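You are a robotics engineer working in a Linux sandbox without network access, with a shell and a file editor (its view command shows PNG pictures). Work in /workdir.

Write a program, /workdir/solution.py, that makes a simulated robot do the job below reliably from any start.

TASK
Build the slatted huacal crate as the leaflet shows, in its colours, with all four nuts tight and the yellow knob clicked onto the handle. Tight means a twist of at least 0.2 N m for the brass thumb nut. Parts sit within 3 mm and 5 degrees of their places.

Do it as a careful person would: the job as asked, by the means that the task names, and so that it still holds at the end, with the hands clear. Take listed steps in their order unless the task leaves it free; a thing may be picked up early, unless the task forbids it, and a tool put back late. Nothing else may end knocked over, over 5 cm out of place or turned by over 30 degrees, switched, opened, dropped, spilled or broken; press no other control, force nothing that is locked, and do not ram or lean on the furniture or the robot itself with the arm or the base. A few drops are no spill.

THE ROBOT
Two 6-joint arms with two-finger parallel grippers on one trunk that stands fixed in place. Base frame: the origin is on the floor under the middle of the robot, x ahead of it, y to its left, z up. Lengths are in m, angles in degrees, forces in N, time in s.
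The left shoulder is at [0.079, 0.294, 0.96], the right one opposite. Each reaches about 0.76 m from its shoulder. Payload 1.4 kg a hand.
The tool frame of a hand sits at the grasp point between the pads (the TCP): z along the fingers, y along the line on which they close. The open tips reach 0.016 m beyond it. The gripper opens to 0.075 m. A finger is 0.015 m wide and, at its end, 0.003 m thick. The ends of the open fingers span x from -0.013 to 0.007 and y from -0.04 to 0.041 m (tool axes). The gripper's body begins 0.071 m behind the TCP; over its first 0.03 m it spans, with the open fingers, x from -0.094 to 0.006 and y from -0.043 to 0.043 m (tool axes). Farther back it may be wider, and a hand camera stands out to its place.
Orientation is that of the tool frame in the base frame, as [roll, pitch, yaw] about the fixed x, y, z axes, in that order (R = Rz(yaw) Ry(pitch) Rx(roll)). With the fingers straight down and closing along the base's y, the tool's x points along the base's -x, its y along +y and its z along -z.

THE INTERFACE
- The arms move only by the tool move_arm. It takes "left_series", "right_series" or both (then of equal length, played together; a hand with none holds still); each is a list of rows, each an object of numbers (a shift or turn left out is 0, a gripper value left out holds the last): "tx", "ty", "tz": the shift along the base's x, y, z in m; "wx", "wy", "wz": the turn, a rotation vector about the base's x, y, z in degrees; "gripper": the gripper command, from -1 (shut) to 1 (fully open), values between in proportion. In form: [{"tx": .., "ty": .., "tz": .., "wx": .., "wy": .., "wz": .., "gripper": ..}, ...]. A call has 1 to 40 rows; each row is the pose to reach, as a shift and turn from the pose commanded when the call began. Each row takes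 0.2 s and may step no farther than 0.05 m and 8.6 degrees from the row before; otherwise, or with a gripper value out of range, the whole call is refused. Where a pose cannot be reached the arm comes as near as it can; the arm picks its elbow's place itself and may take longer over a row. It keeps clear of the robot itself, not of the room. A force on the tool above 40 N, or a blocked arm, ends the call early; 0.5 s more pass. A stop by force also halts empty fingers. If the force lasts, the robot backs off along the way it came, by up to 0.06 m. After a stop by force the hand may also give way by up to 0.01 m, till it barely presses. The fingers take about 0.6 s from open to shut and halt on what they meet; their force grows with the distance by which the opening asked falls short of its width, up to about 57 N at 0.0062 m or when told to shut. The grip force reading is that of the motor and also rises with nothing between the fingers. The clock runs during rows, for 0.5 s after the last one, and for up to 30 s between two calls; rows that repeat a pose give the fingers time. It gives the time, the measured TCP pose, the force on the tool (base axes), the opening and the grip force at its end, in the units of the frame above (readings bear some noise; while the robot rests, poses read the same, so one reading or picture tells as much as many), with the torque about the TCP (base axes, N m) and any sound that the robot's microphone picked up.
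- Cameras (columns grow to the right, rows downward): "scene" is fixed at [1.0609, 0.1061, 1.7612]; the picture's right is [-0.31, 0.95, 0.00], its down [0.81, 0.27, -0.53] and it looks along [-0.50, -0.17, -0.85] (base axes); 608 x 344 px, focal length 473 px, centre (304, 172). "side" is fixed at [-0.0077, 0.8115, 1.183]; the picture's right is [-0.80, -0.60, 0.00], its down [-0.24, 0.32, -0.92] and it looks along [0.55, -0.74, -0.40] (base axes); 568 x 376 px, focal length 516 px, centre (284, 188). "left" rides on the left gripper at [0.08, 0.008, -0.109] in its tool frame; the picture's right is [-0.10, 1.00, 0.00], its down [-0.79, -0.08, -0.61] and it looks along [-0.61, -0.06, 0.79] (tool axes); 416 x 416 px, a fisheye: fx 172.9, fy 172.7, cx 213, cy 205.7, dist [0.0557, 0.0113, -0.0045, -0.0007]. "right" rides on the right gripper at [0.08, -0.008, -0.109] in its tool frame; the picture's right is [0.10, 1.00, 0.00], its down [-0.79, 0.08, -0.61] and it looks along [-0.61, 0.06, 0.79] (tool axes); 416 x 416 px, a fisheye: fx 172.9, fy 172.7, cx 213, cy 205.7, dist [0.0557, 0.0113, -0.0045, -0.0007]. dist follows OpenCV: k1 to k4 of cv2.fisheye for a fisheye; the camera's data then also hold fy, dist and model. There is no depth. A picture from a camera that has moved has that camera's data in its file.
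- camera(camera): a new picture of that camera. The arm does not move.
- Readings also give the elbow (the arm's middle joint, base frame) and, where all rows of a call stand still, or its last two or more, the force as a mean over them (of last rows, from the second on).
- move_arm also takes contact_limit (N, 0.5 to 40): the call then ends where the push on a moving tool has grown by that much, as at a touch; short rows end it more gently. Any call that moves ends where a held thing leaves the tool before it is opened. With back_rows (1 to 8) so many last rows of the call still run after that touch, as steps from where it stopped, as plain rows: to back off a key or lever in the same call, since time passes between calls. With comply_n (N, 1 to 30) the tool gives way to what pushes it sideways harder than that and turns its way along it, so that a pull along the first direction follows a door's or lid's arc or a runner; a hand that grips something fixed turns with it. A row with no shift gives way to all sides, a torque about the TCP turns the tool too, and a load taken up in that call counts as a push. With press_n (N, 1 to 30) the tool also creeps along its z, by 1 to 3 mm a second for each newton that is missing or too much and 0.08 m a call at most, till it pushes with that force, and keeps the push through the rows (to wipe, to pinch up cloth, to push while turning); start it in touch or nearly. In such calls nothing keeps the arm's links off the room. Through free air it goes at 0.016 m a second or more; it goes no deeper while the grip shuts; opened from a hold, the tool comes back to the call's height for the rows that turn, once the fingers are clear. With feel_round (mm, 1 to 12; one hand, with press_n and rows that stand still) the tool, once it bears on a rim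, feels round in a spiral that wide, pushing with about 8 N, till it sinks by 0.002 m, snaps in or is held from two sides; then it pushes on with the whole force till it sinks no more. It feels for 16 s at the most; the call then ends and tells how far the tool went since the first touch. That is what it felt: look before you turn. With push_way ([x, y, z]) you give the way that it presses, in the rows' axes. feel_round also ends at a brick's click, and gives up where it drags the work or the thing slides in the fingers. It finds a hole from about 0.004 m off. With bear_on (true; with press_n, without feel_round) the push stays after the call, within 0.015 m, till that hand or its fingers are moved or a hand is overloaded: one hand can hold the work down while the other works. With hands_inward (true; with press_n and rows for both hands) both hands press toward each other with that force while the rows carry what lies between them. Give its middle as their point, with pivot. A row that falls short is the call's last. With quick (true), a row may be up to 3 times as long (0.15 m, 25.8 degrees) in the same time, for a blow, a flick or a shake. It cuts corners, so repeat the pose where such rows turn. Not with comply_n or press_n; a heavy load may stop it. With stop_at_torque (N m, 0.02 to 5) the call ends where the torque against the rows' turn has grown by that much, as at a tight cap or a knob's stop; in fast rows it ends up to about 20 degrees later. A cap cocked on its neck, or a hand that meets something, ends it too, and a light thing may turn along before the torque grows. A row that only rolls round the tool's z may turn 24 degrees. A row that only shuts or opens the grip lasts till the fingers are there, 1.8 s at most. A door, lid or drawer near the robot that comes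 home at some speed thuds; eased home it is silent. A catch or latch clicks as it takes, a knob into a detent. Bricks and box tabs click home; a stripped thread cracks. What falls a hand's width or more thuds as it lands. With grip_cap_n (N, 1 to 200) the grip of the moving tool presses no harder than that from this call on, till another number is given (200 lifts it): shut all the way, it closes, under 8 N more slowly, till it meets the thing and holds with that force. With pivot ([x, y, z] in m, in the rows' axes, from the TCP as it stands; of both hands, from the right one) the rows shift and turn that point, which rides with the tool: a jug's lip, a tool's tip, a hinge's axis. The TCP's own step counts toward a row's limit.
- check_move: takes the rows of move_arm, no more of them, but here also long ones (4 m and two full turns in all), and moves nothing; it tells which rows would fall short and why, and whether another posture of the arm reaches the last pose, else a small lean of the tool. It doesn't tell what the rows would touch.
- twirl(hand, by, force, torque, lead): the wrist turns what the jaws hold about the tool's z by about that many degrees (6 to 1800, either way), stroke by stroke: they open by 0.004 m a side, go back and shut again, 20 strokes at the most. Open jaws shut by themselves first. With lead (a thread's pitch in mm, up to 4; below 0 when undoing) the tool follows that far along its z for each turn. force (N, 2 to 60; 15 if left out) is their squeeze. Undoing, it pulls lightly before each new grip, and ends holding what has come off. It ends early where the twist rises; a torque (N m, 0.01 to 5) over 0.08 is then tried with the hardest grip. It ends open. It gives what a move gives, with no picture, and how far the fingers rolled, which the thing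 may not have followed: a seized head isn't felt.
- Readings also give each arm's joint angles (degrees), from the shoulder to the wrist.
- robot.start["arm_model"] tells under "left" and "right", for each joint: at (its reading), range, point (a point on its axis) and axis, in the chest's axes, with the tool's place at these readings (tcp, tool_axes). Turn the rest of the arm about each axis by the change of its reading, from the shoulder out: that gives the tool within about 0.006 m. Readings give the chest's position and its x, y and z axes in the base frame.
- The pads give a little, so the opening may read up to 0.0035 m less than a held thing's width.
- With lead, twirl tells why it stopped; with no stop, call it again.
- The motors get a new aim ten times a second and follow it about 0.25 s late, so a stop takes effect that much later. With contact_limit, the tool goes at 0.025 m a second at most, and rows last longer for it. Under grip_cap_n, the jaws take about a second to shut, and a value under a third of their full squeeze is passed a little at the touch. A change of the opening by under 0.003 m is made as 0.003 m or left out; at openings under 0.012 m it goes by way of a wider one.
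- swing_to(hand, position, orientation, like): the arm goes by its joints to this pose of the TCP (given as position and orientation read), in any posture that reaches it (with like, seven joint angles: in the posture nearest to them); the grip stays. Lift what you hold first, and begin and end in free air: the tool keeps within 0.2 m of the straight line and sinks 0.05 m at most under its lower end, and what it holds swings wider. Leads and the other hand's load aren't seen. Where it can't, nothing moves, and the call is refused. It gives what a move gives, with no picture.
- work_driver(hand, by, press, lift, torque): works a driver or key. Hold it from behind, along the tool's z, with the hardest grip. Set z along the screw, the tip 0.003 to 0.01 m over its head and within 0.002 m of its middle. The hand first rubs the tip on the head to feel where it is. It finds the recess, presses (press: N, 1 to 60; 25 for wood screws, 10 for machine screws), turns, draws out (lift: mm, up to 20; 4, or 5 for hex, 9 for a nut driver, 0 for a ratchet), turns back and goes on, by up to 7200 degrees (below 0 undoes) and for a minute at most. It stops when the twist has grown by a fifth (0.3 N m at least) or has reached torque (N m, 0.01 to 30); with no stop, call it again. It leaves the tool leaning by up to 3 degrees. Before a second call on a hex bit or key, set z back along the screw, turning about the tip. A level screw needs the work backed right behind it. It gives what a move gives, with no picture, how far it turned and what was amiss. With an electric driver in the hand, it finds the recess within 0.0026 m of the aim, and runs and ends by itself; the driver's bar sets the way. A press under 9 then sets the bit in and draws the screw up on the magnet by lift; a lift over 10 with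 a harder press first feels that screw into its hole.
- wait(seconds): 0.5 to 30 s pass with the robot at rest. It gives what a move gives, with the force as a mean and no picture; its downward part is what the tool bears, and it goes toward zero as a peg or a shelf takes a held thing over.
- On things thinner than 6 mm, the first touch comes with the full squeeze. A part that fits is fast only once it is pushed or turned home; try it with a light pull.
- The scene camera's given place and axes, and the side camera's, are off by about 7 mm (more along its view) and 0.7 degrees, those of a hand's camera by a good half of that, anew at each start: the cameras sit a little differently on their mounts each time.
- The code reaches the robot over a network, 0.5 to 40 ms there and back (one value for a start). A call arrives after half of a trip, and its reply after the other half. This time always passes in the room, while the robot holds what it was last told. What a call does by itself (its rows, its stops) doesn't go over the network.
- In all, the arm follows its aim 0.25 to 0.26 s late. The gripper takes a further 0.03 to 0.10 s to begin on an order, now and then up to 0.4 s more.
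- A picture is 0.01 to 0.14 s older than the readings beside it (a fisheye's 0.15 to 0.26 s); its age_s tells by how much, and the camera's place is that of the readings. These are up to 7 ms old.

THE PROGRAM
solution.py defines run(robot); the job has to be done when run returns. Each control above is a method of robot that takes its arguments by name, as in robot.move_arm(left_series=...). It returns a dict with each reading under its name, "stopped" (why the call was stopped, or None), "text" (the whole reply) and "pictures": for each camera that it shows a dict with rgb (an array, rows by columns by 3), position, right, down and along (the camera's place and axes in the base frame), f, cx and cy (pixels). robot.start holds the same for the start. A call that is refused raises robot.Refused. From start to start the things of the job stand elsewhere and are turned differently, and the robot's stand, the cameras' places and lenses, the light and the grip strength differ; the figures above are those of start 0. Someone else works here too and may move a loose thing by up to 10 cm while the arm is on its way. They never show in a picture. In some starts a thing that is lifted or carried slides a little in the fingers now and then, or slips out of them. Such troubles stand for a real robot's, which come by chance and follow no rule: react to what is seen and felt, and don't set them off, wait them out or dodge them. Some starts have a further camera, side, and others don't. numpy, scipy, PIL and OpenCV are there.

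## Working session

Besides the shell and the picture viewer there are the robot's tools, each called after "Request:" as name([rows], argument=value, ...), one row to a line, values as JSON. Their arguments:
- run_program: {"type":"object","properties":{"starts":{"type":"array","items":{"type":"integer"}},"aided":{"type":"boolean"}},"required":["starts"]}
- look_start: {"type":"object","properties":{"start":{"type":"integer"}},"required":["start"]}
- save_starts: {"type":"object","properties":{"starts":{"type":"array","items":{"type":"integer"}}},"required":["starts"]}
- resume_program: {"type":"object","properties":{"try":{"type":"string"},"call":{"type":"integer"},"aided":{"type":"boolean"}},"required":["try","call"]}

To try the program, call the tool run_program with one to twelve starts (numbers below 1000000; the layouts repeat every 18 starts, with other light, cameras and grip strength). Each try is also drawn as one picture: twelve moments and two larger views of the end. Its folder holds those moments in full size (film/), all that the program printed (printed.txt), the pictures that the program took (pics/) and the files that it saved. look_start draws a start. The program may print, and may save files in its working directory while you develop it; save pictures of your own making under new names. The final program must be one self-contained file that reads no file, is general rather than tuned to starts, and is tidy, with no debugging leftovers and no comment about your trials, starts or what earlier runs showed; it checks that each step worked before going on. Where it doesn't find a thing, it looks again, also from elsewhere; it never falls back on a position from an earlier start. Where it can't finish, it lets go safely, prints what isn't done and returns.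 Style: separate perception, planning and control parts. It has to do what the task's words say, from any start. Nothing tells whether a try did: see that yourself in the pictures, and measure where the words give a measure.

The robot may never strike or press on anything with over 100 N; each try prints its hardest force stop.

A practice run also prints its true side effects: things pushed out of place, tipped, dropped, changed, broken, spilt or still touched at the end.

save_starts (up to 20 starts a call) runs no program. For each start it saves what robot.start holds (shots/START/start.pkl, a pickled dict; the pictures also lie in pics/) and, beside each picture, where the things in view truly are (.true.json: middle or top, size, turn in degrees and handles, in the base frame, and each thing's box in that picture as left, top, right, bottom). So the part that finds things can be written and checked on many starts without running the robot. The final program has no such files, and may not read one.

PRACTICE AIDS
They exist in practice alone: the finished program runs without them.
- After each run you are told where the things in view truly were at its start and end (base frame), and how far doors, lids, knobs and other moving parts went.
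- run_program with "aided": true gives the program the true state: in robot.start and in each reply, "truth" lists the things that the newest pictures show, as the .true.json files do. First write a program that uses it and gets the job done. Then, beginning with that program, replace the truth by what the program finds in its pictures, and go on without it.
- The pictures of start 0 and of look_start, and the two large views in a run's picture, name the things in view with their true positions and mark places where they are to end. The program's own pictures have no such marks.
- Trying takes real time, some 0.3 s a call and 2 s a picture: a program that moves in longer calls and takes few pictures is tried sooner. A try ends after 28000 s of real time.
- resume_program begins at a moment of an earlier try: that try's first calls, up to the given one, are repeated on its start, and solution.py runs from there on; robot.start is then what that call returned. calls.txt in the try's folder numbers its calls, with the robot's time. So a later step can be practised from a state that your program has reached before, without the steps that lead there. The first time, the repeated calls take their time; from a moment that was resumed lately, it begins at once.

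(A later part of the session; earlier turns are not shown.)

Request:
run_program(starts=[54,56,57,59,60,61,62,64,65,66,70,71], aided=false)

```text
start 54: the program ran to its end; ended at 2339 s after 1565 calls; force stops 0; side effects: none; picture: runs/030_start54/film.png
truly, at the start (base frame, m): huacal floor middle [0.626, -0.023, 0.803], turned 158.0 degrees; short slat middle [0.557, -0.194, 0.747], turned -10.0 degrees; short slat middle [0.665, -0.288, 0.747], turned 3.0 degrees; red slat middle [0.585, 0.278, 0.747], turned 2.0 degrees; red slat middle [0.565, 0.115, 0.747], turned 0.0 degrees; short slat middle [0.679, -0.33, 0.747], turned 180.0 degrees; short slat middle [0.6, -0.374, 0.747], turned 0.0 degrees; white slat middle [0.579, 0.165, 0.747], turned 3.0 degrees; white slat middle [0.55, 0.325, 0.747], turned -1.0 degrees; short slat middle [0.423, -0.298, 0.747], turned 178.0 degrees; short slat middle [0.523, -0.511, 0.747], turned 34.0 degrees; green slat middle [0.562, 0.407, 0.747], turned 3.0 degrees; green slat middle [0.565, 0.221, 0.747], turned 0.0 degrees; blue handle end middle [0.374, -0.446, 0.773], turned -76.0 degrees; blue handle end middle [0.595, -0.601, 0.773], turned 1.0 degrees; wooden handle rod middle [0.413, -0.071, 0.758], turned 168.0 degrees
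truly, at the end (base frame, m): huacal floor middle [0.382, 0.166, 0.803], turned 94.0 degrees; short slat middle [0.377, 0.26, 0.763], turned 3.0 degrees; short slat middle [0.389, 0.071, 0.819], turned 3.0 degrees; red slat middle [0.444, 0.169, 0.777], turned -87.0 degrees; red slat middle [0.321, 0.162, 0.777], turned -86.0 degrees; short slat middle [0.376, 0.26, 0.819], turned -177.0 degrees; short slat middle [0.377, 0.261, 0.791], turned 4.0 degrees; white slat middle [0.445, 0.169, 0.805], turned -86.0 degrees; white slat middle [0.321, 0.161, 0.805], turned -86.0 degrees; short slat middle [0.388, 0.071, 0.763], turned -177.0 degrees; short slat middle [0.388, 0.071, 0.791], turned 4.0 degrees; green slat middle [0.445, 0.169, 0.833], turned -86.0 degrees; green slat middle [0.321, 0.161, 0.833], turned -86.0 degrees; blue handle end middle [0.388, 0.071, 0.873], turned 4.0 degrees; blue handle end middle [0.377, 0.261, 0.873], turned 4.0 degrees; wooden handle rod middle [0.383, 0.163, 0.889], turned -176.0 degrees
Setback: the nut part is not where it was
The crate is built.
calls 1564

start 56: the program ran to its end; ended at 2371 s after 1610 calls; force stops 0; side effects: none; picture: runs/030_start56/film.png
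truly, at the start (base frame, m): huacal floor middle [0.482, -0.116, 0.803], turned -91.0 degrees; short slat middle [0.32, -0.347, 0.747], turned 114.0 degrees; short slat middle [0.651, -0.305, 0.747], turned 12.0 degrees; red slat middle [0.495, 0.195, 0.747], turned 9.0 degrees; red slat middle [0.577, 0.044, 0.747], turned 175.0 degrees; short slat middle [0.563, -0.402, 0.747], turned 155.0 degrees; short slat middle [0.484, -0.619, 0.747], turned 96.0 degrees; white slat middle [0.546, 0.126, 0.747], turned -7.0 degrees; white slat middle [0.529, 0.252, 0.747], turned 2.0 degrees; short slat middle [0.635, -0.617, 0.747], turned -176.0 degrees; short slat middle [0.65, -0.493, 0.747], turned -170.0 degrees; green slat middle [0.571, 0.331, 0.747], turned -19.0 degrees; green slat middle [0.293, 0.158, 0.747], turned 92.0 degrees; blue handle end middle [0.339, -0.476, 0.773], turned 170.0 degrees; blue handle end middle [0.432, -0.331, 0.773], turned -84.0 degrees; wooden handle rod middle [0.362, -0.116, 0.758], turned 175.0 degrees
truly, at the end (base frame, m): huacal floor middle [0.372, 0.123, 0.803], turned -90.0 degrees; short slat middle [0.371, 0.028, 0.763], turned 179.0 degrees; short slat middle [0.373, 0.218, 0.791], turned -1.0 degrees; red slat middle [0.434, 0.123, 0.777], turned -91.0 degrees; red slat middle [0.311, 0.123, 0.777], turned 90.0 degrees; short slat middle [0.373, 0.219, 0.763], turned 179.0 degrees; short slat middle [0.371, 0.028, 0.791], turned 179.0 degrees; white slat middle [0.31, 0.123, 0.805], turned -90.0 degrees; white slat middle [0.434, 0.121, 0.805], turned -91.0 degrees; short slat middle [0.373, 0.218, 0.819], turned 179.0 degrees; short slat middle [0.37, 0.028, 0.819], turned 179.0 degrees; green slat middle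 [0.434, 0.122, 0.833], turned -91.0 degrees; green slat middle [0.31, 0.123, 0.833], turned 90.0 degrees; blue handle end middle [0.371, 0.028, 0.873], turned 179.0 degrees; blue handle end middle [0.373, 0.218, 0.873], turned -1.0 degrees; wooden handle rod middle [0.372, 0.12, 0.889], turned -1.0 degrees
Setback: the left arm was stopped: stopped in row 3 (left hand): the held thing left the tool; the commanded pose is now the measured one
Setback: the short part is not where it was
The crate is built.
calls 1609

start 57: the program ran to its end; ended at 2309 s after 1469 calls; force stops 0; side effects: none; picture: runs/030_start57/film.png
truly, at the start (base frame, m): huacal floor middle [0.47, 0.098, 0.803], turned -93.0 degrees; short slat middle [0.606, 0.126, 0.747], turned -80.0 degrees; short slat middle [0.563, -0.045, 0.747], turned 177.0 degrees; red slat middle [0.536, 0.447, 0.747], turned -15.0 degrees; red slat middle [0.619, 0.3, 0.747], turned 7.0 degrees; short slat middle [0.501, -0.11, 0.747], turned 166.0 degrees; short slat middle [0.524, -0.175, 0.747], turned -7.0 degrees; white slat middle [0.246, 0.254, 0.747], turned 82.0 degrees; white slat middle [0.565, 0.625, 0.747], turned -13.0 degrees; short slat middle [0.479, -0.226, 0.747], turned 0.0 degrees; short slat middle [0.503, -0.387, 0.747], turned -123.0 degrees; green slat middle [0.478, 0.537, 0.747], turned 1.0 degrees; green slat middle [0.472, 0.373, 0.747], turned 0.0 degrees; blue handle end middle [0.351, -0.366, 0.773], turned 31.0 degrees; blue handle end middle [0.311, -0.095, 0.773], turned -94.0 degrees; wooden handle rod middle [0.325, 0.178, 0.758], turned 174.0 degrees
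truly, at the end (base frame, m): huacal floor middle [0.375, -0.056, 0.803], turned -86.0 degrees; short slat middle [0.368, 0.038, 0.819], turned 4.0 degrees; short slat middle [0.381, -0.151, 0.819], turned -177.0 degrees; red slat middle [0.314, -0.061, 0.777], turned -86.0 degrees; red slat middle [0.437, -0.053, 0.777], turned -86.0 degrees; short slat middle [0.37, 0.038, 0.763], turned 4.0 degrees; short slat middle [0.382, -0.151, 0.763], turned 3.0 degrees; white slat middle [0.314, -0.061, 0.805], turned 94.0 degrees; white slat middle [0.437, -0.051, 0.805], turned -87.0 degrees; short slat middle [0.369, 0.038, 0.791], turned 4.0 degrees; short slat middle [0.381, -0.151, 0.791], turned -176.0 degrees; green slat middle [0.438, -0.053, 0.833], turned -86.0 degrees; green slat middle [0.314, -0.061, 0.833], turned -86.0 degrees; blue handle end middle [0.369, 0.038, 0.873], turned -177.0 degrees; blue handle end middle [0.382, -0.15, 0.873], turned -176.0 degrees; wooden handle rod middle [0.375, -0.06, 0.889], turned -176.0 degrees
Setback: the floor part is not where it was
Setback: the left arm was stopped: out of reach
The crate is built.
calls 1468

start 59: the program ran to its end; ended at 2190 s after 1463 calls; force stops 0; side effects: none; picture: runs/030_start59/film.png
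truly, at the start (base frame, m): huacal floor middle [0.507, -0.003, 0.803], turned -88.0 degrees; short slat middle [0.544, -0.148, 0.747], turned 3.0 degrees; short slat middle [0.524, -0.22, 0.747], turned 2.0 degrees; red slat middle [0.507, 0.352, 0.747], turned 8.0 degrees; red slat middle [0.502, 0.158, 0.747], turned 177.0 degrees; short slat middle [0.584, -0.315, 0.747], turned -19.0 degrees; short slat middle [0.587, -0.385, 0.747], turned 176.0 degrees; white slat middle [0.515, 0.221, 0.747], turned 5.0 degrees; white slat middle [0.298, 0.423, 0.747], turned 95.0 degrees; short slat middle [0.383, -0.469, 0.747], turned -67.0 degrees; short slat middle [0.551, -0.45, 0.747], turned 7.0 degrees; green slat middle [0.5, 0.443, 0.747], turned -5.0 degrees; green slat middle [0.51, 0.272, 0.747], turned 1.0 degrees; blue handle end middle [0.353, -0.309, 0.773], turned 160.0 degrees; blue handle end middle [0.295, -0.152, 0.773], turned -91.0 degrees; wooden handle rod middle [0.393, -0.006, 0.758], turned -180.0 degrees
truly, at the end (base frame, m): huacal floor middle [0.377, 0.23, 0.803], turned -87.0 degrees; short slat middle [0.382, 0.135, 0.791], turned 3.0 degrees; short slat middle [0.372, 0.324, 0.763], turned 3.0 degrees; red slat middle [0.439, 0.233, 0.777], turned -87.0 degrees; red slat middle [0.315, 0.227, 0.777], turned 93.0 degrees; short slat middle [0.381, 0.135, 0.819], turned 3.0 degrees; short slat middle [0.372, 0.325, 0.819], turned -177.0 degrees; white slat middle [0.315, 0.226, 0.805], turned -87.0 degrees; white slat middle [0.439, 0.233, 0.805], turned -87.0 degrees; short slat middle [0.382, 0.135, 0.763], turned 3.0 degrees; short slat middle [0.372, 0.325, 0.791], turned 3.0 degrees; green slat middle [0.315, 0.225, 0.833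], turned -87.0 degrees; green slat middle [0.439, 0.232, 0.833], turned -87.0 degrees; blue handle end middle [0.382, 0.136, 0.873], turned -177.0 degrees; blue handle end middle [0.372, 0.325, 0.873], turned -177.0 degrees; wooden handle rod middle [0.377, 0.228, 0.889], turned -177.0 degrees
Setback: the green part is not where it was
Setback: the floor part is not where it was
The crate is built.
calls 1462

start 60: the program ran to its end; ended at 1735 s after 1177 calls; force stops 0; side effects: none; picture: runs/030_start60/film.png
truly, at the start (base frame, m): huacal floor middle [0.548, 0.122, 0.803], turned 180.0 degrees; short slat middle [0.578, -0.066, 0.747], turned 34.0 degrees; short slat middle [0.344, -0.322, 0.747], turned 90.0 degrees; red slat middle [0.444, 0.43, 0.747], turned -5.0 degrees; red slat middle [0.528, 0.25, 0.747], turned -12.0 degrees; short slat middle [0.655, -0.183, 0.747], turned -7.0 degrees; short slat middle [0.642, -0.255, 0.747], turned -6.0 degrees; white slat middle [0.569, 0.316, 0.747], turned 1.0 degrees; white slat middle [0.48, 0.484, 0.747], turned -3.0 degrees; short slat middle [0.474, -0.427, 0.747], turned 9.0 degrees; short slat middle [0.727, -0.368, 0.747], turned 0.0 degrees; green slat middle [0.662, 0.554, 0.747], turned 169.0 degrees; green slat middle [0.521, 0.372, 0.747], turned -4.0 degrees; blue handle end middle [0.367, -0.135, 0.773], turned -88.0 degrees; blue handle end middle [0.448, -0.046, 0.773], turned 73.0 degrees; wooden handle rod middle [0.36, 0.162, 0.758], turned -177.0 degrees
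truly, at the end (base frame, m): huacal floor middle [0.367, 0.025, 0.803], turned -88.0 degrees; short slat middle [0.371, -0.069, 0.791], turned 2.0 degrees; short slat middle [0.371, -0.069, 0.763], turned 2.0 degrees; red slat middle [0.429, 0.028, 0.777], turned -88.0 degrees; red slat middle [0.305, 0.023, 0.777], turned -88.0 degrees; short slat middle [0.363, 0.119, 0.791], turned -178.0 degrees; short slat middle [0.371, -0.069, 0.819], turned 2.0 degrees; white slat middle [0.305, 0.022, 0.805], turned -88.0 degrees; white slat middle [0.428, 0.027, 0.805], turned -88.0 degrees; short slat middle [0.363, 0.12, 0.763], turned -178.0 degrees; short slat middle [0.362, 0.12, 0.819], turned 2.0 degrees; green slat middle [0.305, 0.022, 0.833], turned 92.0 degrees; green slat middle [0.429, 0.027, 0.833], turned -88.0 degrees; blue handle end middle [0.37, -0.069, 0.873], turned -178.0 degrees; blue handle end middle [0.363, 0.12, 0.873], turned 2.0 degrees; wooden handle rod middle [0.426, -0.259, 0.758], turned 165.0 degrees
Setback: the floor part is not where it was
Setback: the right arm was stopped: stopped in row 3 (right hand): the held thing left the tool; the commanded pose is now the measured one
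Setback: the floor part is not where it was
Setback: the left arm was stopped: stopped in row 3 (left hand): the held thing left the tool; the commanded pose is now the measured one
Setback: no nut part is within reach
Setback: no nut part is within reach
Setback: no nut part is within reach
Setback: no nut part is within reach
Setback: no nut part is within reach
Setback: no nut part is within reach
Not done: setting the nuts on, tightening the nuts, the handle rod, the knob, putting the rod's rest back.
calls 1176

start 61: the program ran to its end; ended at 2399 s after 1570 calls; force stops 0; side effects: none; picture: runs/030_start61/film.png
truly, at the start (base frame, m): huacal floor middle [0.572, -0.05, 0.803], turned -148.0 degrees; short slat middle [0.631, -0.232, 0.747], turned 4.0 degrees; short slat middle [0.453, -0.219, 0.747], turned 171.0 degrees; red slat middle [0.573, 0.232, 0.747], turned -1.0 degrees; red slat middle [0.608, 0.115, 0.747], turned 4.0 degrees; short slat middle [0.532, -0.318, 0.747], turned -15.0 degrees; short slat middle [0.486, -0.577, 0.747], turned 7.0 degrees; white slat middle [0.398, 0.166, 0.747], turned -3.0 degrees; white slat middle [0.641, 0.326, 0.747], turned -6.0 degrees; short slat middle [0.584, -0.39, 0.747], turned -176.0 degrees; short slat middle [0.592, -0.47, 0.747], turned -18.0 degrees; green slat middle [0.368, 0.375, 0.747], turned 97.0 degrees; green slat middle [0.531, 0.48, 0.747], turned -27.0 degrees; blue handle end middle [0.335, -0.514, 0.773], turned 127.0 degrees; blue handle end middle [0.324, -0.338, 0.773], turned -98.0 degrees; wooden handle rod middle [0.359, -0.051, 0.758], turned -180.0 degrees
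truly, at the end (base frame, m): huacal floor middle [0.362, 0.182, 0.803], turned -95.0 degrees; short slat middle [0.371, 0.277, 0.819], turned -5.0 degrees; short slat middle [0.354, 0.088, 0.763], turned 175.0 degrees; red slat middle [0.301, 0.187, 0.777], turned -95.0 degrees; red slat middle [0.424, 0.177, 0.777], turned -95.0 degrees; short slat middle [0.371, 0.276, 0.763], turned -5.0 degrees; short slat middle [0.354, 0.089, 0.791], turned -5.0 degrees; white slat middle [0.301, 0.187, 0.805], turned -95.0 degrees; white slat middle [0.424, 0.176, 0.805], turned -95.0 degrees; short slat middle [0.371, 0.277, 0.791], turned 174.0 degrees; short slat middle [0.354, 0.088, 0.819], turned -5.0 degrees; green slat middle [0.301, 0.187, 0.833], turned -95.0 degrees; green slat middle [0.425, 0.176, 0.833], turned -95.0 degrees; blue handle end middle [0.371, 0.278, 0.873], turned 175.0 degrees; blue handle end middle [0.353, 0.088, 0.873], turned -5.0 degrees; wooden handle rod middle [0.361, 0.179, 0.889], turned 175.0 degrees
Setback: the grasp on the rod part failed
The crate is built.
calls 1569

start 62: the program ran to its end; ended at 2133 s after 1414 calls; force stops 0; side effects: none; picture: runs/030_start62/film.png
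truly, at the start (base frame, m): huacal floor middle [0.53, -0.072, 0.803], turned -90.0 degrees; short slat middle [0.541, -0.223, 0.747], turned -4.0 degrees; short slat middle [0.566, -0.312, 0.747], turned -7.0 degrees; red slat middle [0.475, 0.467, 0.747], turned 10.0 degrees; red slat middle [0.551, 0.088, 0.747], turned 5.0 degrees; short slat middle [0.385, -0.301, 0.747], turned 20.0 degrees; short slat middle [0.562, -0.379, 0.747], turned 3.0 degrees; white slat middle [0.525, 0.169, 0.747], turned -7.0 degrees; white slat middle [0.55, 0.323, 0.747], turned 5.0 degrees; short slat middle [0.567, -0.426, 0.747], turned -4.0 degrees; short slat middle [0.613, -0.501, 0.747], turned -1.0 degrees; green slat middle [0.482, 0.403, 0.747], turned -3.0 degrees; green slat middle [0.531, 0.267, 0.747], turned 3.0 degrees; blue handle end middle [0.379, -0.527, 0.773], turned 19.0 degrees; blue handle end middle [0.37, -0.424, 0.773], turned -146.0 degrees; wooden handle rod middle [0.328, -0.041, 0.758], turned -163.0 degrees
truly, at the end (base frame, m): huacal floor middle [0.363, 0.193, 0.803], turned -95.0 degrees; short slat middle [0.355, 0.099, 0.763], turned -5.0 degrees; short slat middle [0.354, 0.099, 0.791], turned -5.0 degrees; red slat middle [0.301, 0.199, 0.777], turned -95.0 degrees; red slat middle [0.425, 0.187, 0.777], turned -95.0 degrees; short slat middle [0.37, 0.288, 0.763], turned -4.0 degrees; short slat middle [0.371, 0.288, 0.791], turned -5.0 degrees; white slat middle [0.301, 0.197, 0.805], turned -95.0 degrees; white slat middle [0.424, 0.187, 0.805], turned -95.0 degrees; short slat middle [0.354, 0.099, 0.819], turned -5.0 degrees; short slat middle [0.372, 0.288, 0.819], turned -5.0 degrees; green slat middle [0.301, 0.197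, 0.833], turned -95.0 degrees; green slat middle [0.425, 0.187, 0.833], turned -95.0 degrees; blue handle end middle [0.372, 0.288, 0.873], turned 175.0 degrees; blue handle end middle [0.355, 0.099, 0.873], turned 175.0 degrees; wooden handle rod middle [0.363, 0.191, 0.889], turned 175.0 degrees
Setback: the left arm was stopped: stopped in row 5 (left hand): the held thing left the tool; the commanded pose is now the measured one
The crate is built.
calls 1413

start 64: the program ran to its end; ended at 2762 s after 1768 calls; force stops 0; side effects: none; picture: runs/030_start64/film.png
truly, at the start (base frame, m): huacal floor middle [0.485, 0.043, 0.803], turned -172.0 degrees; short slat middle [0.537, -0.123, 0.747], turned -4.0 degrees; short slat middle [0.544, -0.169, 0.747], turned 2.0 degrees; red slat middle [0.268, 0.395, 0.747], turned -96.0 degrees; red slat middle [0.487, 0.208, 0.747], turned -7.0 degrees; short slat middle [0.522, -0.22, 0.747], turned 4.0 degrees; short slat middle [0.548, -0.297, 0.747], turned 173.0 degrees; white slat middle [0.426, 0.266, 0.747], turned -3.0 degrees; white slat middle [0.473, 0.409, 0.747], turned -8.0 degrees; short slat middle [0.301, -0.437, 0.747], turned 16.0 degrees; short slat middle [0.663, -0.381, 0.747], turned -3.0 degrees; green slat middle [0.477, 0.579, 0.747], turned 127.0 degrees; green slat middle [0.426, 0.328, 0.747], turned -7.0 degrees; blue handle end middle [0.342, -0.188, 0.773], turned 131.0 degrees; blue handle end middle [0.305, -0.319, 0.773], turned 148.0 degrees; wooden handle rod middle [0.311, 0.098, 0.758], turned -177.0 degrees
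truly, at the end (base frame, m): huacal floor middle [0.411, 0.07, 0.803], turned -77.0 degrees; short slat middle [0.348, -0.134, 0.747], turned -28.0 degrees; short slat middle [0.39, 0.162, 0.791], turned 13.0 degrees; red slat middle [0.471, 0.084, 0.777], turned 103.0 degrees; red slat middle [0.352, 0.055, 0.777], turned -77.0 degrees; short slat middle [0.432, -0.023, 0.763], turned 14.0 degrees; short slat middle [0.39, 0.162, 0.763], turned -166.0 degrees; white slat middle [0.471, 0.084, 0.805], turned -77.0 degrees; white slat middle [0.352, 0.055, 0.805], turned -77.0 degrees; short slat middle [0.432, -0.022, 0.791], turned 13.0 degrees; short slat middle [0.39, 0.163, 0.819], turned 13.0 degrees; green slat middle [0.471, 0.083, 0.828], turned 103.0 degrees; green slat middle [0.351, 0.055, 0.833], turned -77.0 degrees; blue handle end middle [0.39, 0.162, 0.873], turned -167.0 degrees; blue handle end middle [0.435, -0.022, 0.869], turned -167.0 degrees; wooden handle rod middle [0.462, -0.347, 0.758], turned 59.0 degrees
Setback: the left arm was stopped: stopped in row 4 (left hand): the held thing left the tool; the commanded pose is now the measured one
Setback: the red part is not where it was
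Setback: the floor part is not where it was
Setback: a nut would not go on its post
Setback: a nut would not go on its post
Setback: the left arm was stopped: stopped in row 8 (left hand): the held thing left the tool; the commanded pose is now the measured one
Setback: a nut is not where it should be
Setback: the right arm was stopped: stopped in row 2 (right hand): the arm was blocked (forearm on something outside); the commanded pose is now the measured one
Setback: the left arm was stopped: stopped in row 2 (left hand): the arm was blocked (forearm on something outside); the commanded pose is now the measured one
Setback: the right arm was stopped: stopped in row 3 (right hand): the arm was blocked (forearm on something outside); the commanded pose is now the measured one
Setback: the right arm was stopped: stopped in row 8 (right hand): the held thing left the tool; the commanded pose is now the measured one
Setback: the right arm was stopped: stopped in row 7 (right hand): the arm was blocked (forearm on something outside); the commanded pose is now the measured one
Setback: the right arm was stopped: stopped in row 8 (right hand): the held thing left the tool; the commanded pose is now the measured one
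Setback: the right arm was stopped: out of reach
Setback: the right arm was stopped: out of reach
Setback: the right arm was stopped: out of reach
Setback: the right arm was stopped: out of reach
Setback: the right arm was stopped: out of reach
Setback: the right arm was stopped: out of reach
Setback: the right arm was stopped: out of reach
Setback: the right arm was stopped: out of reach
Not done: running a nut down, setting the nuts on, tightening the nuts, the handle rod, the knob, putting the rod's rest back.
calls 1767

start 65: the program ran to its end; ended at 2475 s after 1669 calls; force stops 0; side effects: none; picture: runs/030_start65/film.png
truly, at the start (base frame, m): huacal floor middle [0.654, 0.134, 0.803], turned 93.0 degrees; short slat middle [0.68, -0.346, 0.747], turned 152.0 degrees; short slat middle [0.684, -0.113, 0.747], turned 7.0 degrees; red slat middle [0.412, 0.558, 0.747], turned 89.0 degrees; red slat middle [0.509, 0.179, 0.747], turned -106.0 degrees; short slat middle [0.6, -0.171, 0.747], turned 0.0 degrees; short slat middle [0.674, -0.237, 0.747], turned -7.0 degrees; white slat middle [0.565, 0.318, 0.747], turned 0.0 degrees; white slat middle [0.659, 0.471, 0.747], turned 5.0 degrees; short slat middle [0.511, -0.393, 0.747], turned 1.0 degrees; short slat middle [0.37, -0.192, 0.747], turned -95.0 degrees; green slat middle [0.565, 0.538, 0.747], turned 4.0 degrees; green slat middle [0.537, 0.375, 0.747], turned -1.0 degrees; blue handle end middle [0.47, -0.063, 0.773], turned -112.0 degrees; blue handle end middle [0.483, -0.229, 0.773], turned 80.0 degrees; wooden handle rod middle [0.379, 0.162, 0.758], turned 156.0 degrees
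truly, at the end (base frame, m): huacal floor middle [0.368, -0.071, 0.803], turned 87.0 degrees; short slat middle [0.362, -0.166, 0.819], turned 176.0 degrees; short slat middle [0.374, 0.024, 0.819], turned -3.0 degrees; red slat middle [0.307, -0.068, 0.777], turned -93.0 degrees; red slat middle [0.43, -0.076, 0.777], turned 87.0 degrees; short slat middle [0.362, -0.166, 0.791], turned -3.0 degrees; short slat middle [0.374, 0.023, 0.791], turned -4.0 degrees; white slat middle [0.307, -0.067, 0.805], turned -94.0 degrees; white slat middle [0.43, -0.076, 0.805], turned -93.0 degrees; short slat middle [0.363, -0.166, 0.763], turned -4.0 degrees; short slat middle [0.374, 0.024, 0.763], turned 176.0 degrees; green slat middle [0.43, -0.075, 0.833], turned -93.0 degrees; green slat middle [0.306, -0.068, 0.833], turned -94.0 degrees; blue handle end middle [0.373, 0.024, 0.873], turned -3.0 degrees; blue handle end middle [0.363, -0.165, 0.873], turned 176.0 degrees; wooden handle rod middle [0.368, -0.074, 0.889], turned 177.0 degrees
The crate is built.
calls 1668

start 66: the program ran to its end; ended at 1948 s after 1333 calls; force stops 0; side effects: none; picture: runs/030_start66/film.png
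truly, at the start (base frame, m): huacal floor middle [0.56, 0.05, 0.803], turned -90.0 degrees; short slat middle [0.677, 0.12, 0.747], turned 92.0 degrees; short slat middle [0.61, -0.132, 0.747], turned -20.0 degrees; red slat middle [0.599, 0.38, 0.747], turned 2.0 degrees; red slat middle [0.45, 0.214, 0.747], turned 6.0 degrees; short slat middle [0.374, -0.293, 0.747], turned 63.0 degrees; short slat middle [0.346, -0.026, 0.747], turned 104.0 degrees; white slat middle [0.548, 0.27, 0.747], turned 4.0 degrees; white slat middle [0.588, 0.432, 0.747], turned 3.0 degrees; short slat middle [0.691, -0.312, 0.747], turned -19.0 degrees; short slat middle [0.552, -0.389, 0.747], turned -12.0 degrees; green slat middle [0.465, 0.581, 0.747], turned 17.0 degrees; green slat middle [0.522, 0.327, 0.747], turned 6.0 degrees; blue handle end middle [0.468, -0.499, 0.773], turned -47.0 degrees; blue handle end middle [0.466, -0.238, 0.773], turned 86.0 degrees; wooden handle rod middle [0.422, 0.0, 0.758], turned 176.0 degrees
truly, at the end (base frame, m): huacal floor middle [0.373, 0.027, 0.803], turned -93.0 degrees; short slat middle [0.378, 0.122, 0.819], turned 177.0 degrees; short slat middle [0.379, 0.122, 0.791], turned -3.0 degrees; red slat middle [0.435, 0.023, 0.777], turned -93.0 degrees; red slat middle [0.311, 0.031, 0.777], turned -93.0 degrees; short slat middle [0.367, -0.067, 0.791], turned -3.0 degrees; short slat middle [0.378, 0.121, 0.763], turned 177.0 degrees; white slat middle [0.435, 0.024, 0.805], turned -93.0 degrees; white slat middle [0.311, 0.031, 0.805], turned -93.0 degrees; short slat middle [0.367, -0.067, 0.819], turned -3.0 degrees; short slat middle [0.367, -0.067, 0.763], turned -3.0 degrees; green slat middle [0.435, 0.023,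 0.833], turned -93.0 degrees; green slat middle [0.311, 0.03, 0.833], turned -93.0 degrees; blue handle end middle [0.368, -0.067, 0.873], turned -3.0 degrees; blue handle end middle [0.378, 0.122, 0.873], turned 177.0 degrees; wooden handle rod middle [0.62, -0.203, 0.758], turned 77.0 degrees
Setback: the grasp on the nut part failed
Setback: the grasp on the nut part failed
Setback: the floor part is not where it was
Setback: the floor part is not where it was
Setback: the floor part is not where it was
Setback: the short part is not where it was
Setback: the floor part is not where it was
Setback: the floor part is not where it was
Setback: a nut is not where it should be
Setback: the floor part is not where it was
Setback: the floor part is not where it was
Setback: a nut would not go on its post
Setback: a nut would not go on its post
Not done: setting the nuts on, tightening the nuts, the handle rod, the knob, putting the rod's rest back.
calls 1332

start 70: the program ran to its end; ended at 2258 s after 1516 calls; force stops 0; side effects: none; picture: runs/030_start70/film.png
truly, at the start (base frame, m): huacal floor middle [0.536, 0.087, 0.803], turned 36.0 degrees; short slat middle [0.295, -0.118, 0.747], turned 69.0 degrees; short slat middle [0.557, -0.164, 0.747], turned 7.0 degrees; red slat middle [0.513, 0.423, 0.747], turned 2.0 degrees; red slat middle [0.576, 0.268, 0.747], turned 173.0 degrees; short slat middle [0.639, -0.424, 0.747], turned 44.0 degrees; short slat middle [0.569, -0.223, 0.747], turned -5.0 degrees; white slat middle [0.515, 0.318, 0.747], turned 0.0 degrees; white slat middle [0.515, 0.477, 0.747], turned 0.0 degrees; short slat middle [0.571, -0.271, 0.747], turned 0.0 degrees; short slat middle [0.58, -0.318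, 0.747], turned 5.0 degrees; green slat middle [0.529, 0.613, 0.747], turned -161.0 degrees; green slat middle [0.492, 0.36, 0.747], turned -2.0 degrees; blue handle end middle [0.402, -0.12, 0.773], turned -121.0 degrees; blue handle end middle [0.421, -0.346, 0.773], turned 96.0 degrees; wooden handle rod middle [0.341, 0.207, 0.758], turned -177.0 degrees
truly, at the end (base frame, m): huacal floor middle [0.364, -0.029, 0.803], turned 89.0 degrees; short slat middle [0.362, -0.124, 0.763], turned -2.0 degrees; short slat middle [0.362, -0.123, 0.791], turned -1.0 degrees; red slat middle [0.302, -0.027, 0.777], turned -92.0 degrees; red slat middle [0.426, -0.031, 0.777], turned 88.0 degrees; short slat middle [0.366, 0.066, 0.819], turned -2.0 degrees; short slat middle [0.366, 0.067, 0.791], turned -1.0 degrees; white slat middle [0.426, -0.031, 0.805], turned -91.0 degrees; white slat middle [0.303, -0.028, 0.805], turned -91.0 degrees; short slat middle [0.367, 0.066, 0.763], turned -2.0 degrees; short slat middle [0.362, -0.123, 0.819], turned -1.0 degrees; green slat middle [0.427, -0.031, 0.833], turned 89.0 degrees; green slat middle [0.302, -0.028, 0.833], turned -92.0 degrees; blue handle end middle [0.366, 0.067, 0.873], turned 178.0 degrees; blue handle end middle [0.362, -0.123, 0.873], turned 179.0 degrees; wooden handle rod middle [0.364, -0.032, 0.889], turned 179.0 degrees
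The crate is built.
calls 1515

start 71: the program ran to its end; ended at 2457 s after 1586 calls; force stops 0; side effects: none; picture: runs/030_start71/film.png
truly, at the start (base frame, m): huacal floor middle [0.536, -0.055, 0.803], turned -42.0 degrees; short slat middle [0.533, -0.211, 0.747], turned 3.0 degrees; short slat middle [0.561, -0.282, 0.747], turned -5.0 degrees; red slat middle [0.458, 0.266, 0.747], turned 0.0 degrees; red slat middle [0.553, 0.112, 0.747], turned 1.0 degrees; short slat middle [0.552, -0.436, 0.747], turned 171.0 degrees; short slat middle [0.634, -0.377, 0.747], turned 2.0 degrees; white slat middle [0.502, 0.163, 0.747], turned -3.0 degrees; white slat middle [0.454, 0.311, 0.747], turned 0.0 degrees; short slat middle [0.537, -0.553, 0.747], turned -116.0 degrees; short slat middle [0.311, -0.444, 0.747], turned -74.0 degrees; green slat middle [0.441, 0.496, 0.747], turned 141.0 degrees; green slat middle [0.505, 0.217, 0.747], turned 2.0 degrees; blue handle end middle [0.336, -0.261, 0.773], turned 66.0 degrees; blue handle end middle [0.436, -0.329, 0.773], turned -83.0 degrees; wooden handle rod middle [0.363, 0.031, 0.758], turned -179.0 degrees
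truly, at the end (base frame, m): huacal floor middle [0.346, -0.203, 0.803], turned -87.0 degrees; short slat middle [0.341, -0.108, 0.763], turned 2.0 degrees; short slat middle [0.35, -0.297, 0.791], turned 3.0 degrees; red slat middle [0.408, -0.201, 0.777], turned -87.0 degrees; red slat middle [0.284, -0.206, 0.777], turned -87.0 degrees; short slat middle [0.342, -0.108, 0.791], turned -178.0 degrees; short slat middle [0.35, -0.297, 0.819], turned 3.0 degrees; white slat middle [0.285, -0.206, 0.805], turned -87.0 degrees; white slat middle [0.408, -0.201, 0.805], turned -87.0 degrees; short slat middle [0.341, -0.108, 0.819], turned 2.0 degrees; short slat middle [0.35, -0.298, 0.763], turned 3.0 degrees; green slat middle [0.285, -0.206, 0.833], turned 93.0 degrees; green slat middle [0.409, -0.201, 0.833], turned -88.0 degrees; blue handle end middle [0.342, -0.108, 0.873], turned -177.0 degrees; blue handle end middle [0.35, -0.297, 0.873], turned 3.0 degrees; wooden handle rod middle [0.346, -0.207, 0.889], turned -177.0 degrees
Setback: the right arm was stopped: stopped in row 9 (right hand): the held thing left the tool; the commanded pose is now the measured one
Setback: the right arm was stopped: out of reach
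The crate is built.
calls 1585
```

```bash
cd /workdir; ls -la runs/030_start60 | head -20; du -sh runs/030_start60; grep -n "SETBACK\|lost\|found\|inspect\|gone" runs/030_start60/dev.txt | cut -c1-200 | tail -30
```

```text
total 62892
drwxr-xr-x   4 agent agent     4096 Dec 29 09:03 .
drwxr-xr-x 107 agent agent     4096 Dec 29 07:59 ..
-rw-r--r--   1 agent agent    24681 Jan  1  1970 calls.txt
-rw-r--r--   1 agent agent    32277 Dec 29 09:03 dev.txt
drwxr-xr-x   2 agent agent     4096 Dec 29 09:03 film
-rw-r--r--   1 agent agent  1501546 Jan  1  1970 film.png
-rw-r--r--   1 agent agent 57416429 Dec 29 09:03 log.pkl
drwxr-xr-x   2 agent agent    20480 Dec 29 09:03 pics
-rw-r--r--   1 agent agent      706 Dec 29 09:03 printed.txt
-rw-r--r--   1 agent agent   145477 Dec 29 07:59 solution.py
-rw-r--r--   1 agent agent   117356 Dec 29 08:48 state_1057.pkl
-rw-r--r--   1 agent agent   117346 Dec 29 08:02 state_109.pkl
-rw-r--r--   1 agent agent   117352 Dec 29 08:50 state_1092.pkl
-rw-r--r--   1 agent agent   117352 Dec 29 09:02 state_1170.pkl
-rw-r--r--   1 agent agent   117353 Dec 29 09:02 state_1171.pkl
-rw-r--r--   1 agent agent   117349 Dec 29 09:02 state_1172.pkl
-rw-r--r--   1 agent agent   117353 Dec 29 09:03 state_1173.pkl
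-rw-r--r--   1 agent agent   117343 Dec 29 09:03 state_1176.pkl
-rw-r--r--   1 agent agent   117345 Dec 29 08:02 state_124.pkl
119M	runs/030_start60
45:      refound nut [0.2826 0.0172 0.74  ] [array([0.2719, 0.0065, 0.74  ])]
58:      refound floor [0.3589 0.02   0.74  ] [array([0.3587, 0.0201, 0.74  ])]
59:      refound nut [0.2716 0.0058 0.74  ] [array([0.2628, 0.0054, 0.74  ])]
62:      refound floor [0.3786 0.0411 0.74  ] [array([0.3707, 0.036 , 0.74  ])]
210:SETBACK 375 the floor part is not where it was
250:SETBACK 436 the right arm was stopped: stopped in row 3 (right hand): the held thing left the tool; the commanded pose is now the measured one
251:  lost short
256:      found short [ 0.6193 -0.2671  0.74  ] tipped 0 unsure False
274:SETBACK 480 the floor part is not where it was
336:SETBACK 562 the left arm was stopped: stopped in row 3 (left hand): the held thing left the tool; the commanded pose is now the measured one
337:  lost white
339:      found white [0.5582 0.3086 0.74  ] tipped 0 unsure False
564:      refound nut [0.2906 0.4641 0.74  ] [array([0.2896, 0.4666, 0.74  ])]
657:SETBACK 1170 no nut part is within reach
659:SETBACK 1171 no nut part is within reach
661:SETBACK 1172 no nut part is within reach
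663:SETBACK 1173 no nut part is within reach
665:SETBACK 1173 no nut part is within reach
667:SETBACK 1173 no nut part is within reach
```

```bash
cd /workdir; grep -n "SETBACK\|lost\|found\|inspect\|gone\|^thread\|draw back" runs/030_start64/dev.txt | cut -c1-200 | head -70; echo; grep -n "SETBACK\|lost\|found\|inspect\|gone\|^thread\|draw back\|^nut\|^run" runs/030_start66/dev.txt | cut -c1-200 | head -70
```

```text
31:      refound floor [0.3662 0.0113 0.74  ] [array([0.3614, 0.0055, 0.74  ])]
53:SETBACK 148 the left arm was stopped: stopped in row 4 (left hand): the held thing left the tool; the commanded pose is now the measured one
54:  lost nut
56:      found nut [0.2216 0.1381 0.74  ] tipped 1 unsure True
58:inspect nut [0.2216 0.1381 0.74  ] left
60:      found nut [0.2161 0.131  0.74  ] tipped 2 unsure False
69:inspect nut [0.3503 0.3966 0.74  ] left
71:      found nut [0.3459 0.4046 0.74  ] tipped 1 unsure False
84:thread right short [-0.095  0.     0.016] t 291.7
105:thread right short [0.095 0.    0.016] t 331.0
128:thread left red [0.    0.062 0.03 ] t 379.0
152:      refound red [0.2759 0.4056 0.74  ] [array([0.2797, 0.4553, 0.74  ])]
154:SETBACK 295 the red part is not where it was
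161:thread left red [ 0.    -0.062  0.03 ] t 444.8
181:thread right short [-0.095  0.     0.044] t 498.6
204:thread right short [0.095 0.    0.044] t 539.5
228:thread left white [0.    0.062 0.058] t 583.5
249:thread left white [ 0.    -0.062  0.058] t 624.5
287:thread right short [-0.095  0.     0.072] t 693.6
289:      refound blue [ 0.3565 -0.1823  0.74  ] [array([ 0.33  , -0.3032,  0.74  ]), array([ 0.3654, -0.1744,  0.74  ])]
290:      refound blue [ 0.3225 -0.3147  0.74  ] [array([ 0.3305, -0.3034,  0.74  ])]
293:SETBACK 480 the floor part is not where it was
296:      gone blue [ 0.365 -0.174  0.74 ]
306:thread right short [-0.095  0.     0.072] t 724.4
307:      refound blue [ 0.3303 -0.3038  0.74  ] [array([ 0.3236, -0.3164,  0.74  ]), array([ 0.3581, -0.1835,  0.74  ])]
310:      found blue [ 0.358  -0.1834  0.74  ] tipped 0 unsure False
334:thread right short [0.095 0.    0.072] t 779.9
357:thread left green [0.    0.062 0.086] t 829.2
378:thread left green [ 0.    -0.062  0.086] t 872.3
399:thread right blue [-0.095  0.     0.1  ] t 916.4
433:thread right blue [0.095 0.    0.1  ] t 976.1
548:SETBACK 907 a nut would not go on its post
638:SETBACK 1101 a nut would not go on its post
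701:SETBACK 1269 the left arm was stopped: stopped in row 8 (left hand): the held thing left the tool; the commanded pose is now the measured one
702:  lost nut
703:      refound floor [0.3814 0.0262 0.74  ] [array([0.3683, 0.0271, 0.74  ])]
705:      found nut [0.2801 0.1388 0.74  ] tipped 1 unsure True
738:SETBACK 1328 a nut is not where it should be
740:inspect nut [0.2791 0.1394 0.74  ] left
742:      found nut [0.2239 0.0421 0.74  ] tipped 2 unsure True
743:      found nut [0.2838 0.1311 0.74  ] tipped 1 unsure False
752:inspect nut [0.3989 0.3089 0.74  ] left
754:      found nut [0.4039 0.2967 0.74  ] tipped 2 unsure False
756:inspect nut [0.2239 0.0421 0.74  ] left
758:      found nut [0.2218 0.0519 0.74  ] tipped 2 unsure False
767:SETBACK 1377 the right arm was stopped: stopped in row 2 (right hand): the arm was blocked (forearm on something outside); the commanded pose is now the measured one
771:inspect nut [ 0.4408 -0.2015  0.74  ] right
773:      found nut [ 0.4383 -0.2001  0.74  ] tipped 2 unsure False
782:SETBACK 1407 the left arm was stopped: stopped in row 2 (left hand): the arm was blocked (forearm on something outside); the commanded pose is now the measured one
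785:      refound floor [0.364  0.0153 0.74  ] [array([0.3852, 0.0211, 0.74  ])]
787:inspect nut [0.4218 0.2797 0.74  ] left
789:      found nut [0.4257 0.2794 0.74  ] tipped 2 unsure False
798:inspect nut [0.3974 0.2914 0.74  ] left
800:      found nut [0.4088 0.3169 0.74  ] tipped 0 unsure False
858:SETBACK 1577 the right arm was stopped: stopped in row 3 (right hand): the arm was blocked (forearm on something outside); the commanded pose is now the measured one
861:SETBACK 1579 the right arm was stopped: stopped in row 8 (right hand): the held thing left the tool; the commanded pose is now the measured one
862:  lost nut
863:      refound floor [0.3808 0.0273 0.74  ] [array([0.4055, 0.0402, 0.74  ])]
865:      found nut [ 0.4463 -0.1981  0.74  ] tipped 2 unsure False
874:SETBACK 1601 the right arm was stopped: stopped in row 7 (right hand): the arm was blocked (forearm on something outside); the commanded pose is now the measured one
878:inspect nut [ 0.4816 -0.1595  0.74  ] right
879:      refound floor [0.4219 0.0527 0.74  ] [array([0.4199, 0.0746, 0.74  ])]
881:      found nut [ 0.4815 -0.164   0.74  ] tipped 2 unsure False
889:SETBACK 1624 the right arm was stopped: stopped in row 8 (right hand): the held thing left the tool; the commanded pose is now the measured one
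890:  lost nut
892:      found nut [ 0.459  -0.1968  0.74  ] tipped 2 unsure False
900:      refound floor [0.4288 0.047  0.74  ] [array([0.4137, 0.067 , 0.74  ])]
902:inspect nut [ 0.339  -0.2718  0.74  ] right
903:      refound knob [ 0.4312 -0.4438  0.74  ] [array([ 0.4282, -0.441 ,  0.74  ])]
905:      found nut [ 0.3396 -0.2813  0.74  ] tipped 1 unsure False

13:      refound knob [ 0.4784 -0.1362  0.74  ] [array([ 0.476, -0.141,  0.74 ])]
28:      refound nut [0.3605 0.0733 0.74  ] [array([0.3306, 0.0693, 0.74  ])]
30:SETBACK 89 the grasp on the nut part failed
32:inspect nut [0.3306 0.069  0.74  ] left
34:      found nut [0.3296 0.0688 0.74  ] tipped 0 unsure False
52:SETBACK 132 the grasp on the nut part failed
54:inspect nut [0.4701 0.1424 0.74  ] left
56:      found nut [0.4545 0.1353 0.74  ] tipped 0 unsure False
59:      refound floor [0.5677 0.0393 0.74  ] [array([0.5539, 0.0391, 0.74  ])]
60:      refound nut [0.3978 0.2655 0.74  ] [array([0.3876, 0.2617, 0.74  ])]
61:      refound white [0.5619 0.2558 0.74  ] [array([0.5547, 0.2555, 0.74  ])]
62:      refound short [0.6872 0.1026 0.74  ] [array([0.6778, 0.0855, 0.74  ])]
131:thread right short [-0.095  0.     0.016] t 387.9
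154:thread left short [0.095 0.    0.016] t 434.0
183:thread left red [0.    0.062 0.03 ] t 481.9
185:      refound floor [0.3928 0.0193 0.74  ] [array([0.405 , 0.0192, 0.74  ])]
189:SETBACK 362 the floor part is not where it was
191:thread left red [ 0.    -0.062  0.03 ] t 488.1
195:SETBACK 364 the floor part is not where it was
197:thread left red [0.    0.062 0.03 ] t 492.8
208:      refound floor [0.3873 0.0187 0.74  ] [array([0.3777, 0.0195, 0.74  ])]
222:thread left red [ 0.    -0.062  0.03 ] t 535.2
246:thread right short [-0.095  0.     0.044] t 583.9
269:thread right short [0.095 0.    0.044] t 624.8
290:thread left white [0.    0.062 0.058] t 671.9
294:SETBACK 484 the floor part is not where it was
296:thread left white [ 0.    -0.062  0.058] t 677.2
325:thread left white [0.    0.062 0.058] t 732.3
349:thread right short [-0.095  0.     0.072] t 777.4
370:      refound short [0.6887 0.0808 0.74  ] [array([0.7039, 0.0896, 0.74  ])]
372:SETBACK 573 the short part is not where it was
377:      refound short [0.663  0.1291 0.74  ] [array([0.6182, 0.1065, 0.74  ])]
384:      refound short [0.5874 0.1417 0.74  ] [array([0.5993, 0.1145, 0.74  ])]
389:      refound short [0.603  0.1146 0.74  ] [array([0.589 , 0.1088, 0.74  ])]
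394:thread left short [0.095 0.    0.072] t 855.8
434:thread left green [0.    0.062 0.086] t 926.9
458:      refound nut [0.642  0.4759 0.74  ] [array([0.6486, 0.4715, 0.74  ])]
462:thread left green [ 0.    -0.062  0.086] t 975.1
483:thread right blue [-0.095  0.     0.1  ] t 1019.3
504:thread right blue [0.095 0.    0.1  ] t 1054.9
524:nut left [ 0.095 -0.062  0.114] 53 t 1098.1
528:SETBACK 787 the floor part is not where it was
530:nut left [ 0.095 -0.062  0.114] 53 t 1102.2
555:run down left [ 0.095 -0.062  0.114]
566:      refound floor [0.3874 0.0493 0.74  ] [array([0.395 , 0.0479, 0.74  ])]
568:SETBACK 879 the floor part is not where it was
570:run down left [ 0.095 -0.062  0.114]
577:SETBACK 902 a nut is not where it should be
581:      found nut [0.6121 0.4682 0.74  ] tipped 0 unsure True
585:nut left [ 0.095 -0.062  0.114] 53 t 1307.5
589:SETBACK 923 the floor part is not where it was
592:      refound floor [0.3772 0.0356 0.74  ] [array([0.3783, 0.0137, 0.74  ])]
602:nut left [0.095 0.062 0.114] 52 t 1344.2
606:SETBACK 949 the floor part is not where it was
608:nut left [ 0.095 -0.062  0.114] 53 t 1351.5
689:SETBACK 1137 a nut would not go on its post
691:nut left [ 0.095 -0.062  0.114] 52 t 1643.2
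767:SETBACK 1320 a nut would not go on its post
```

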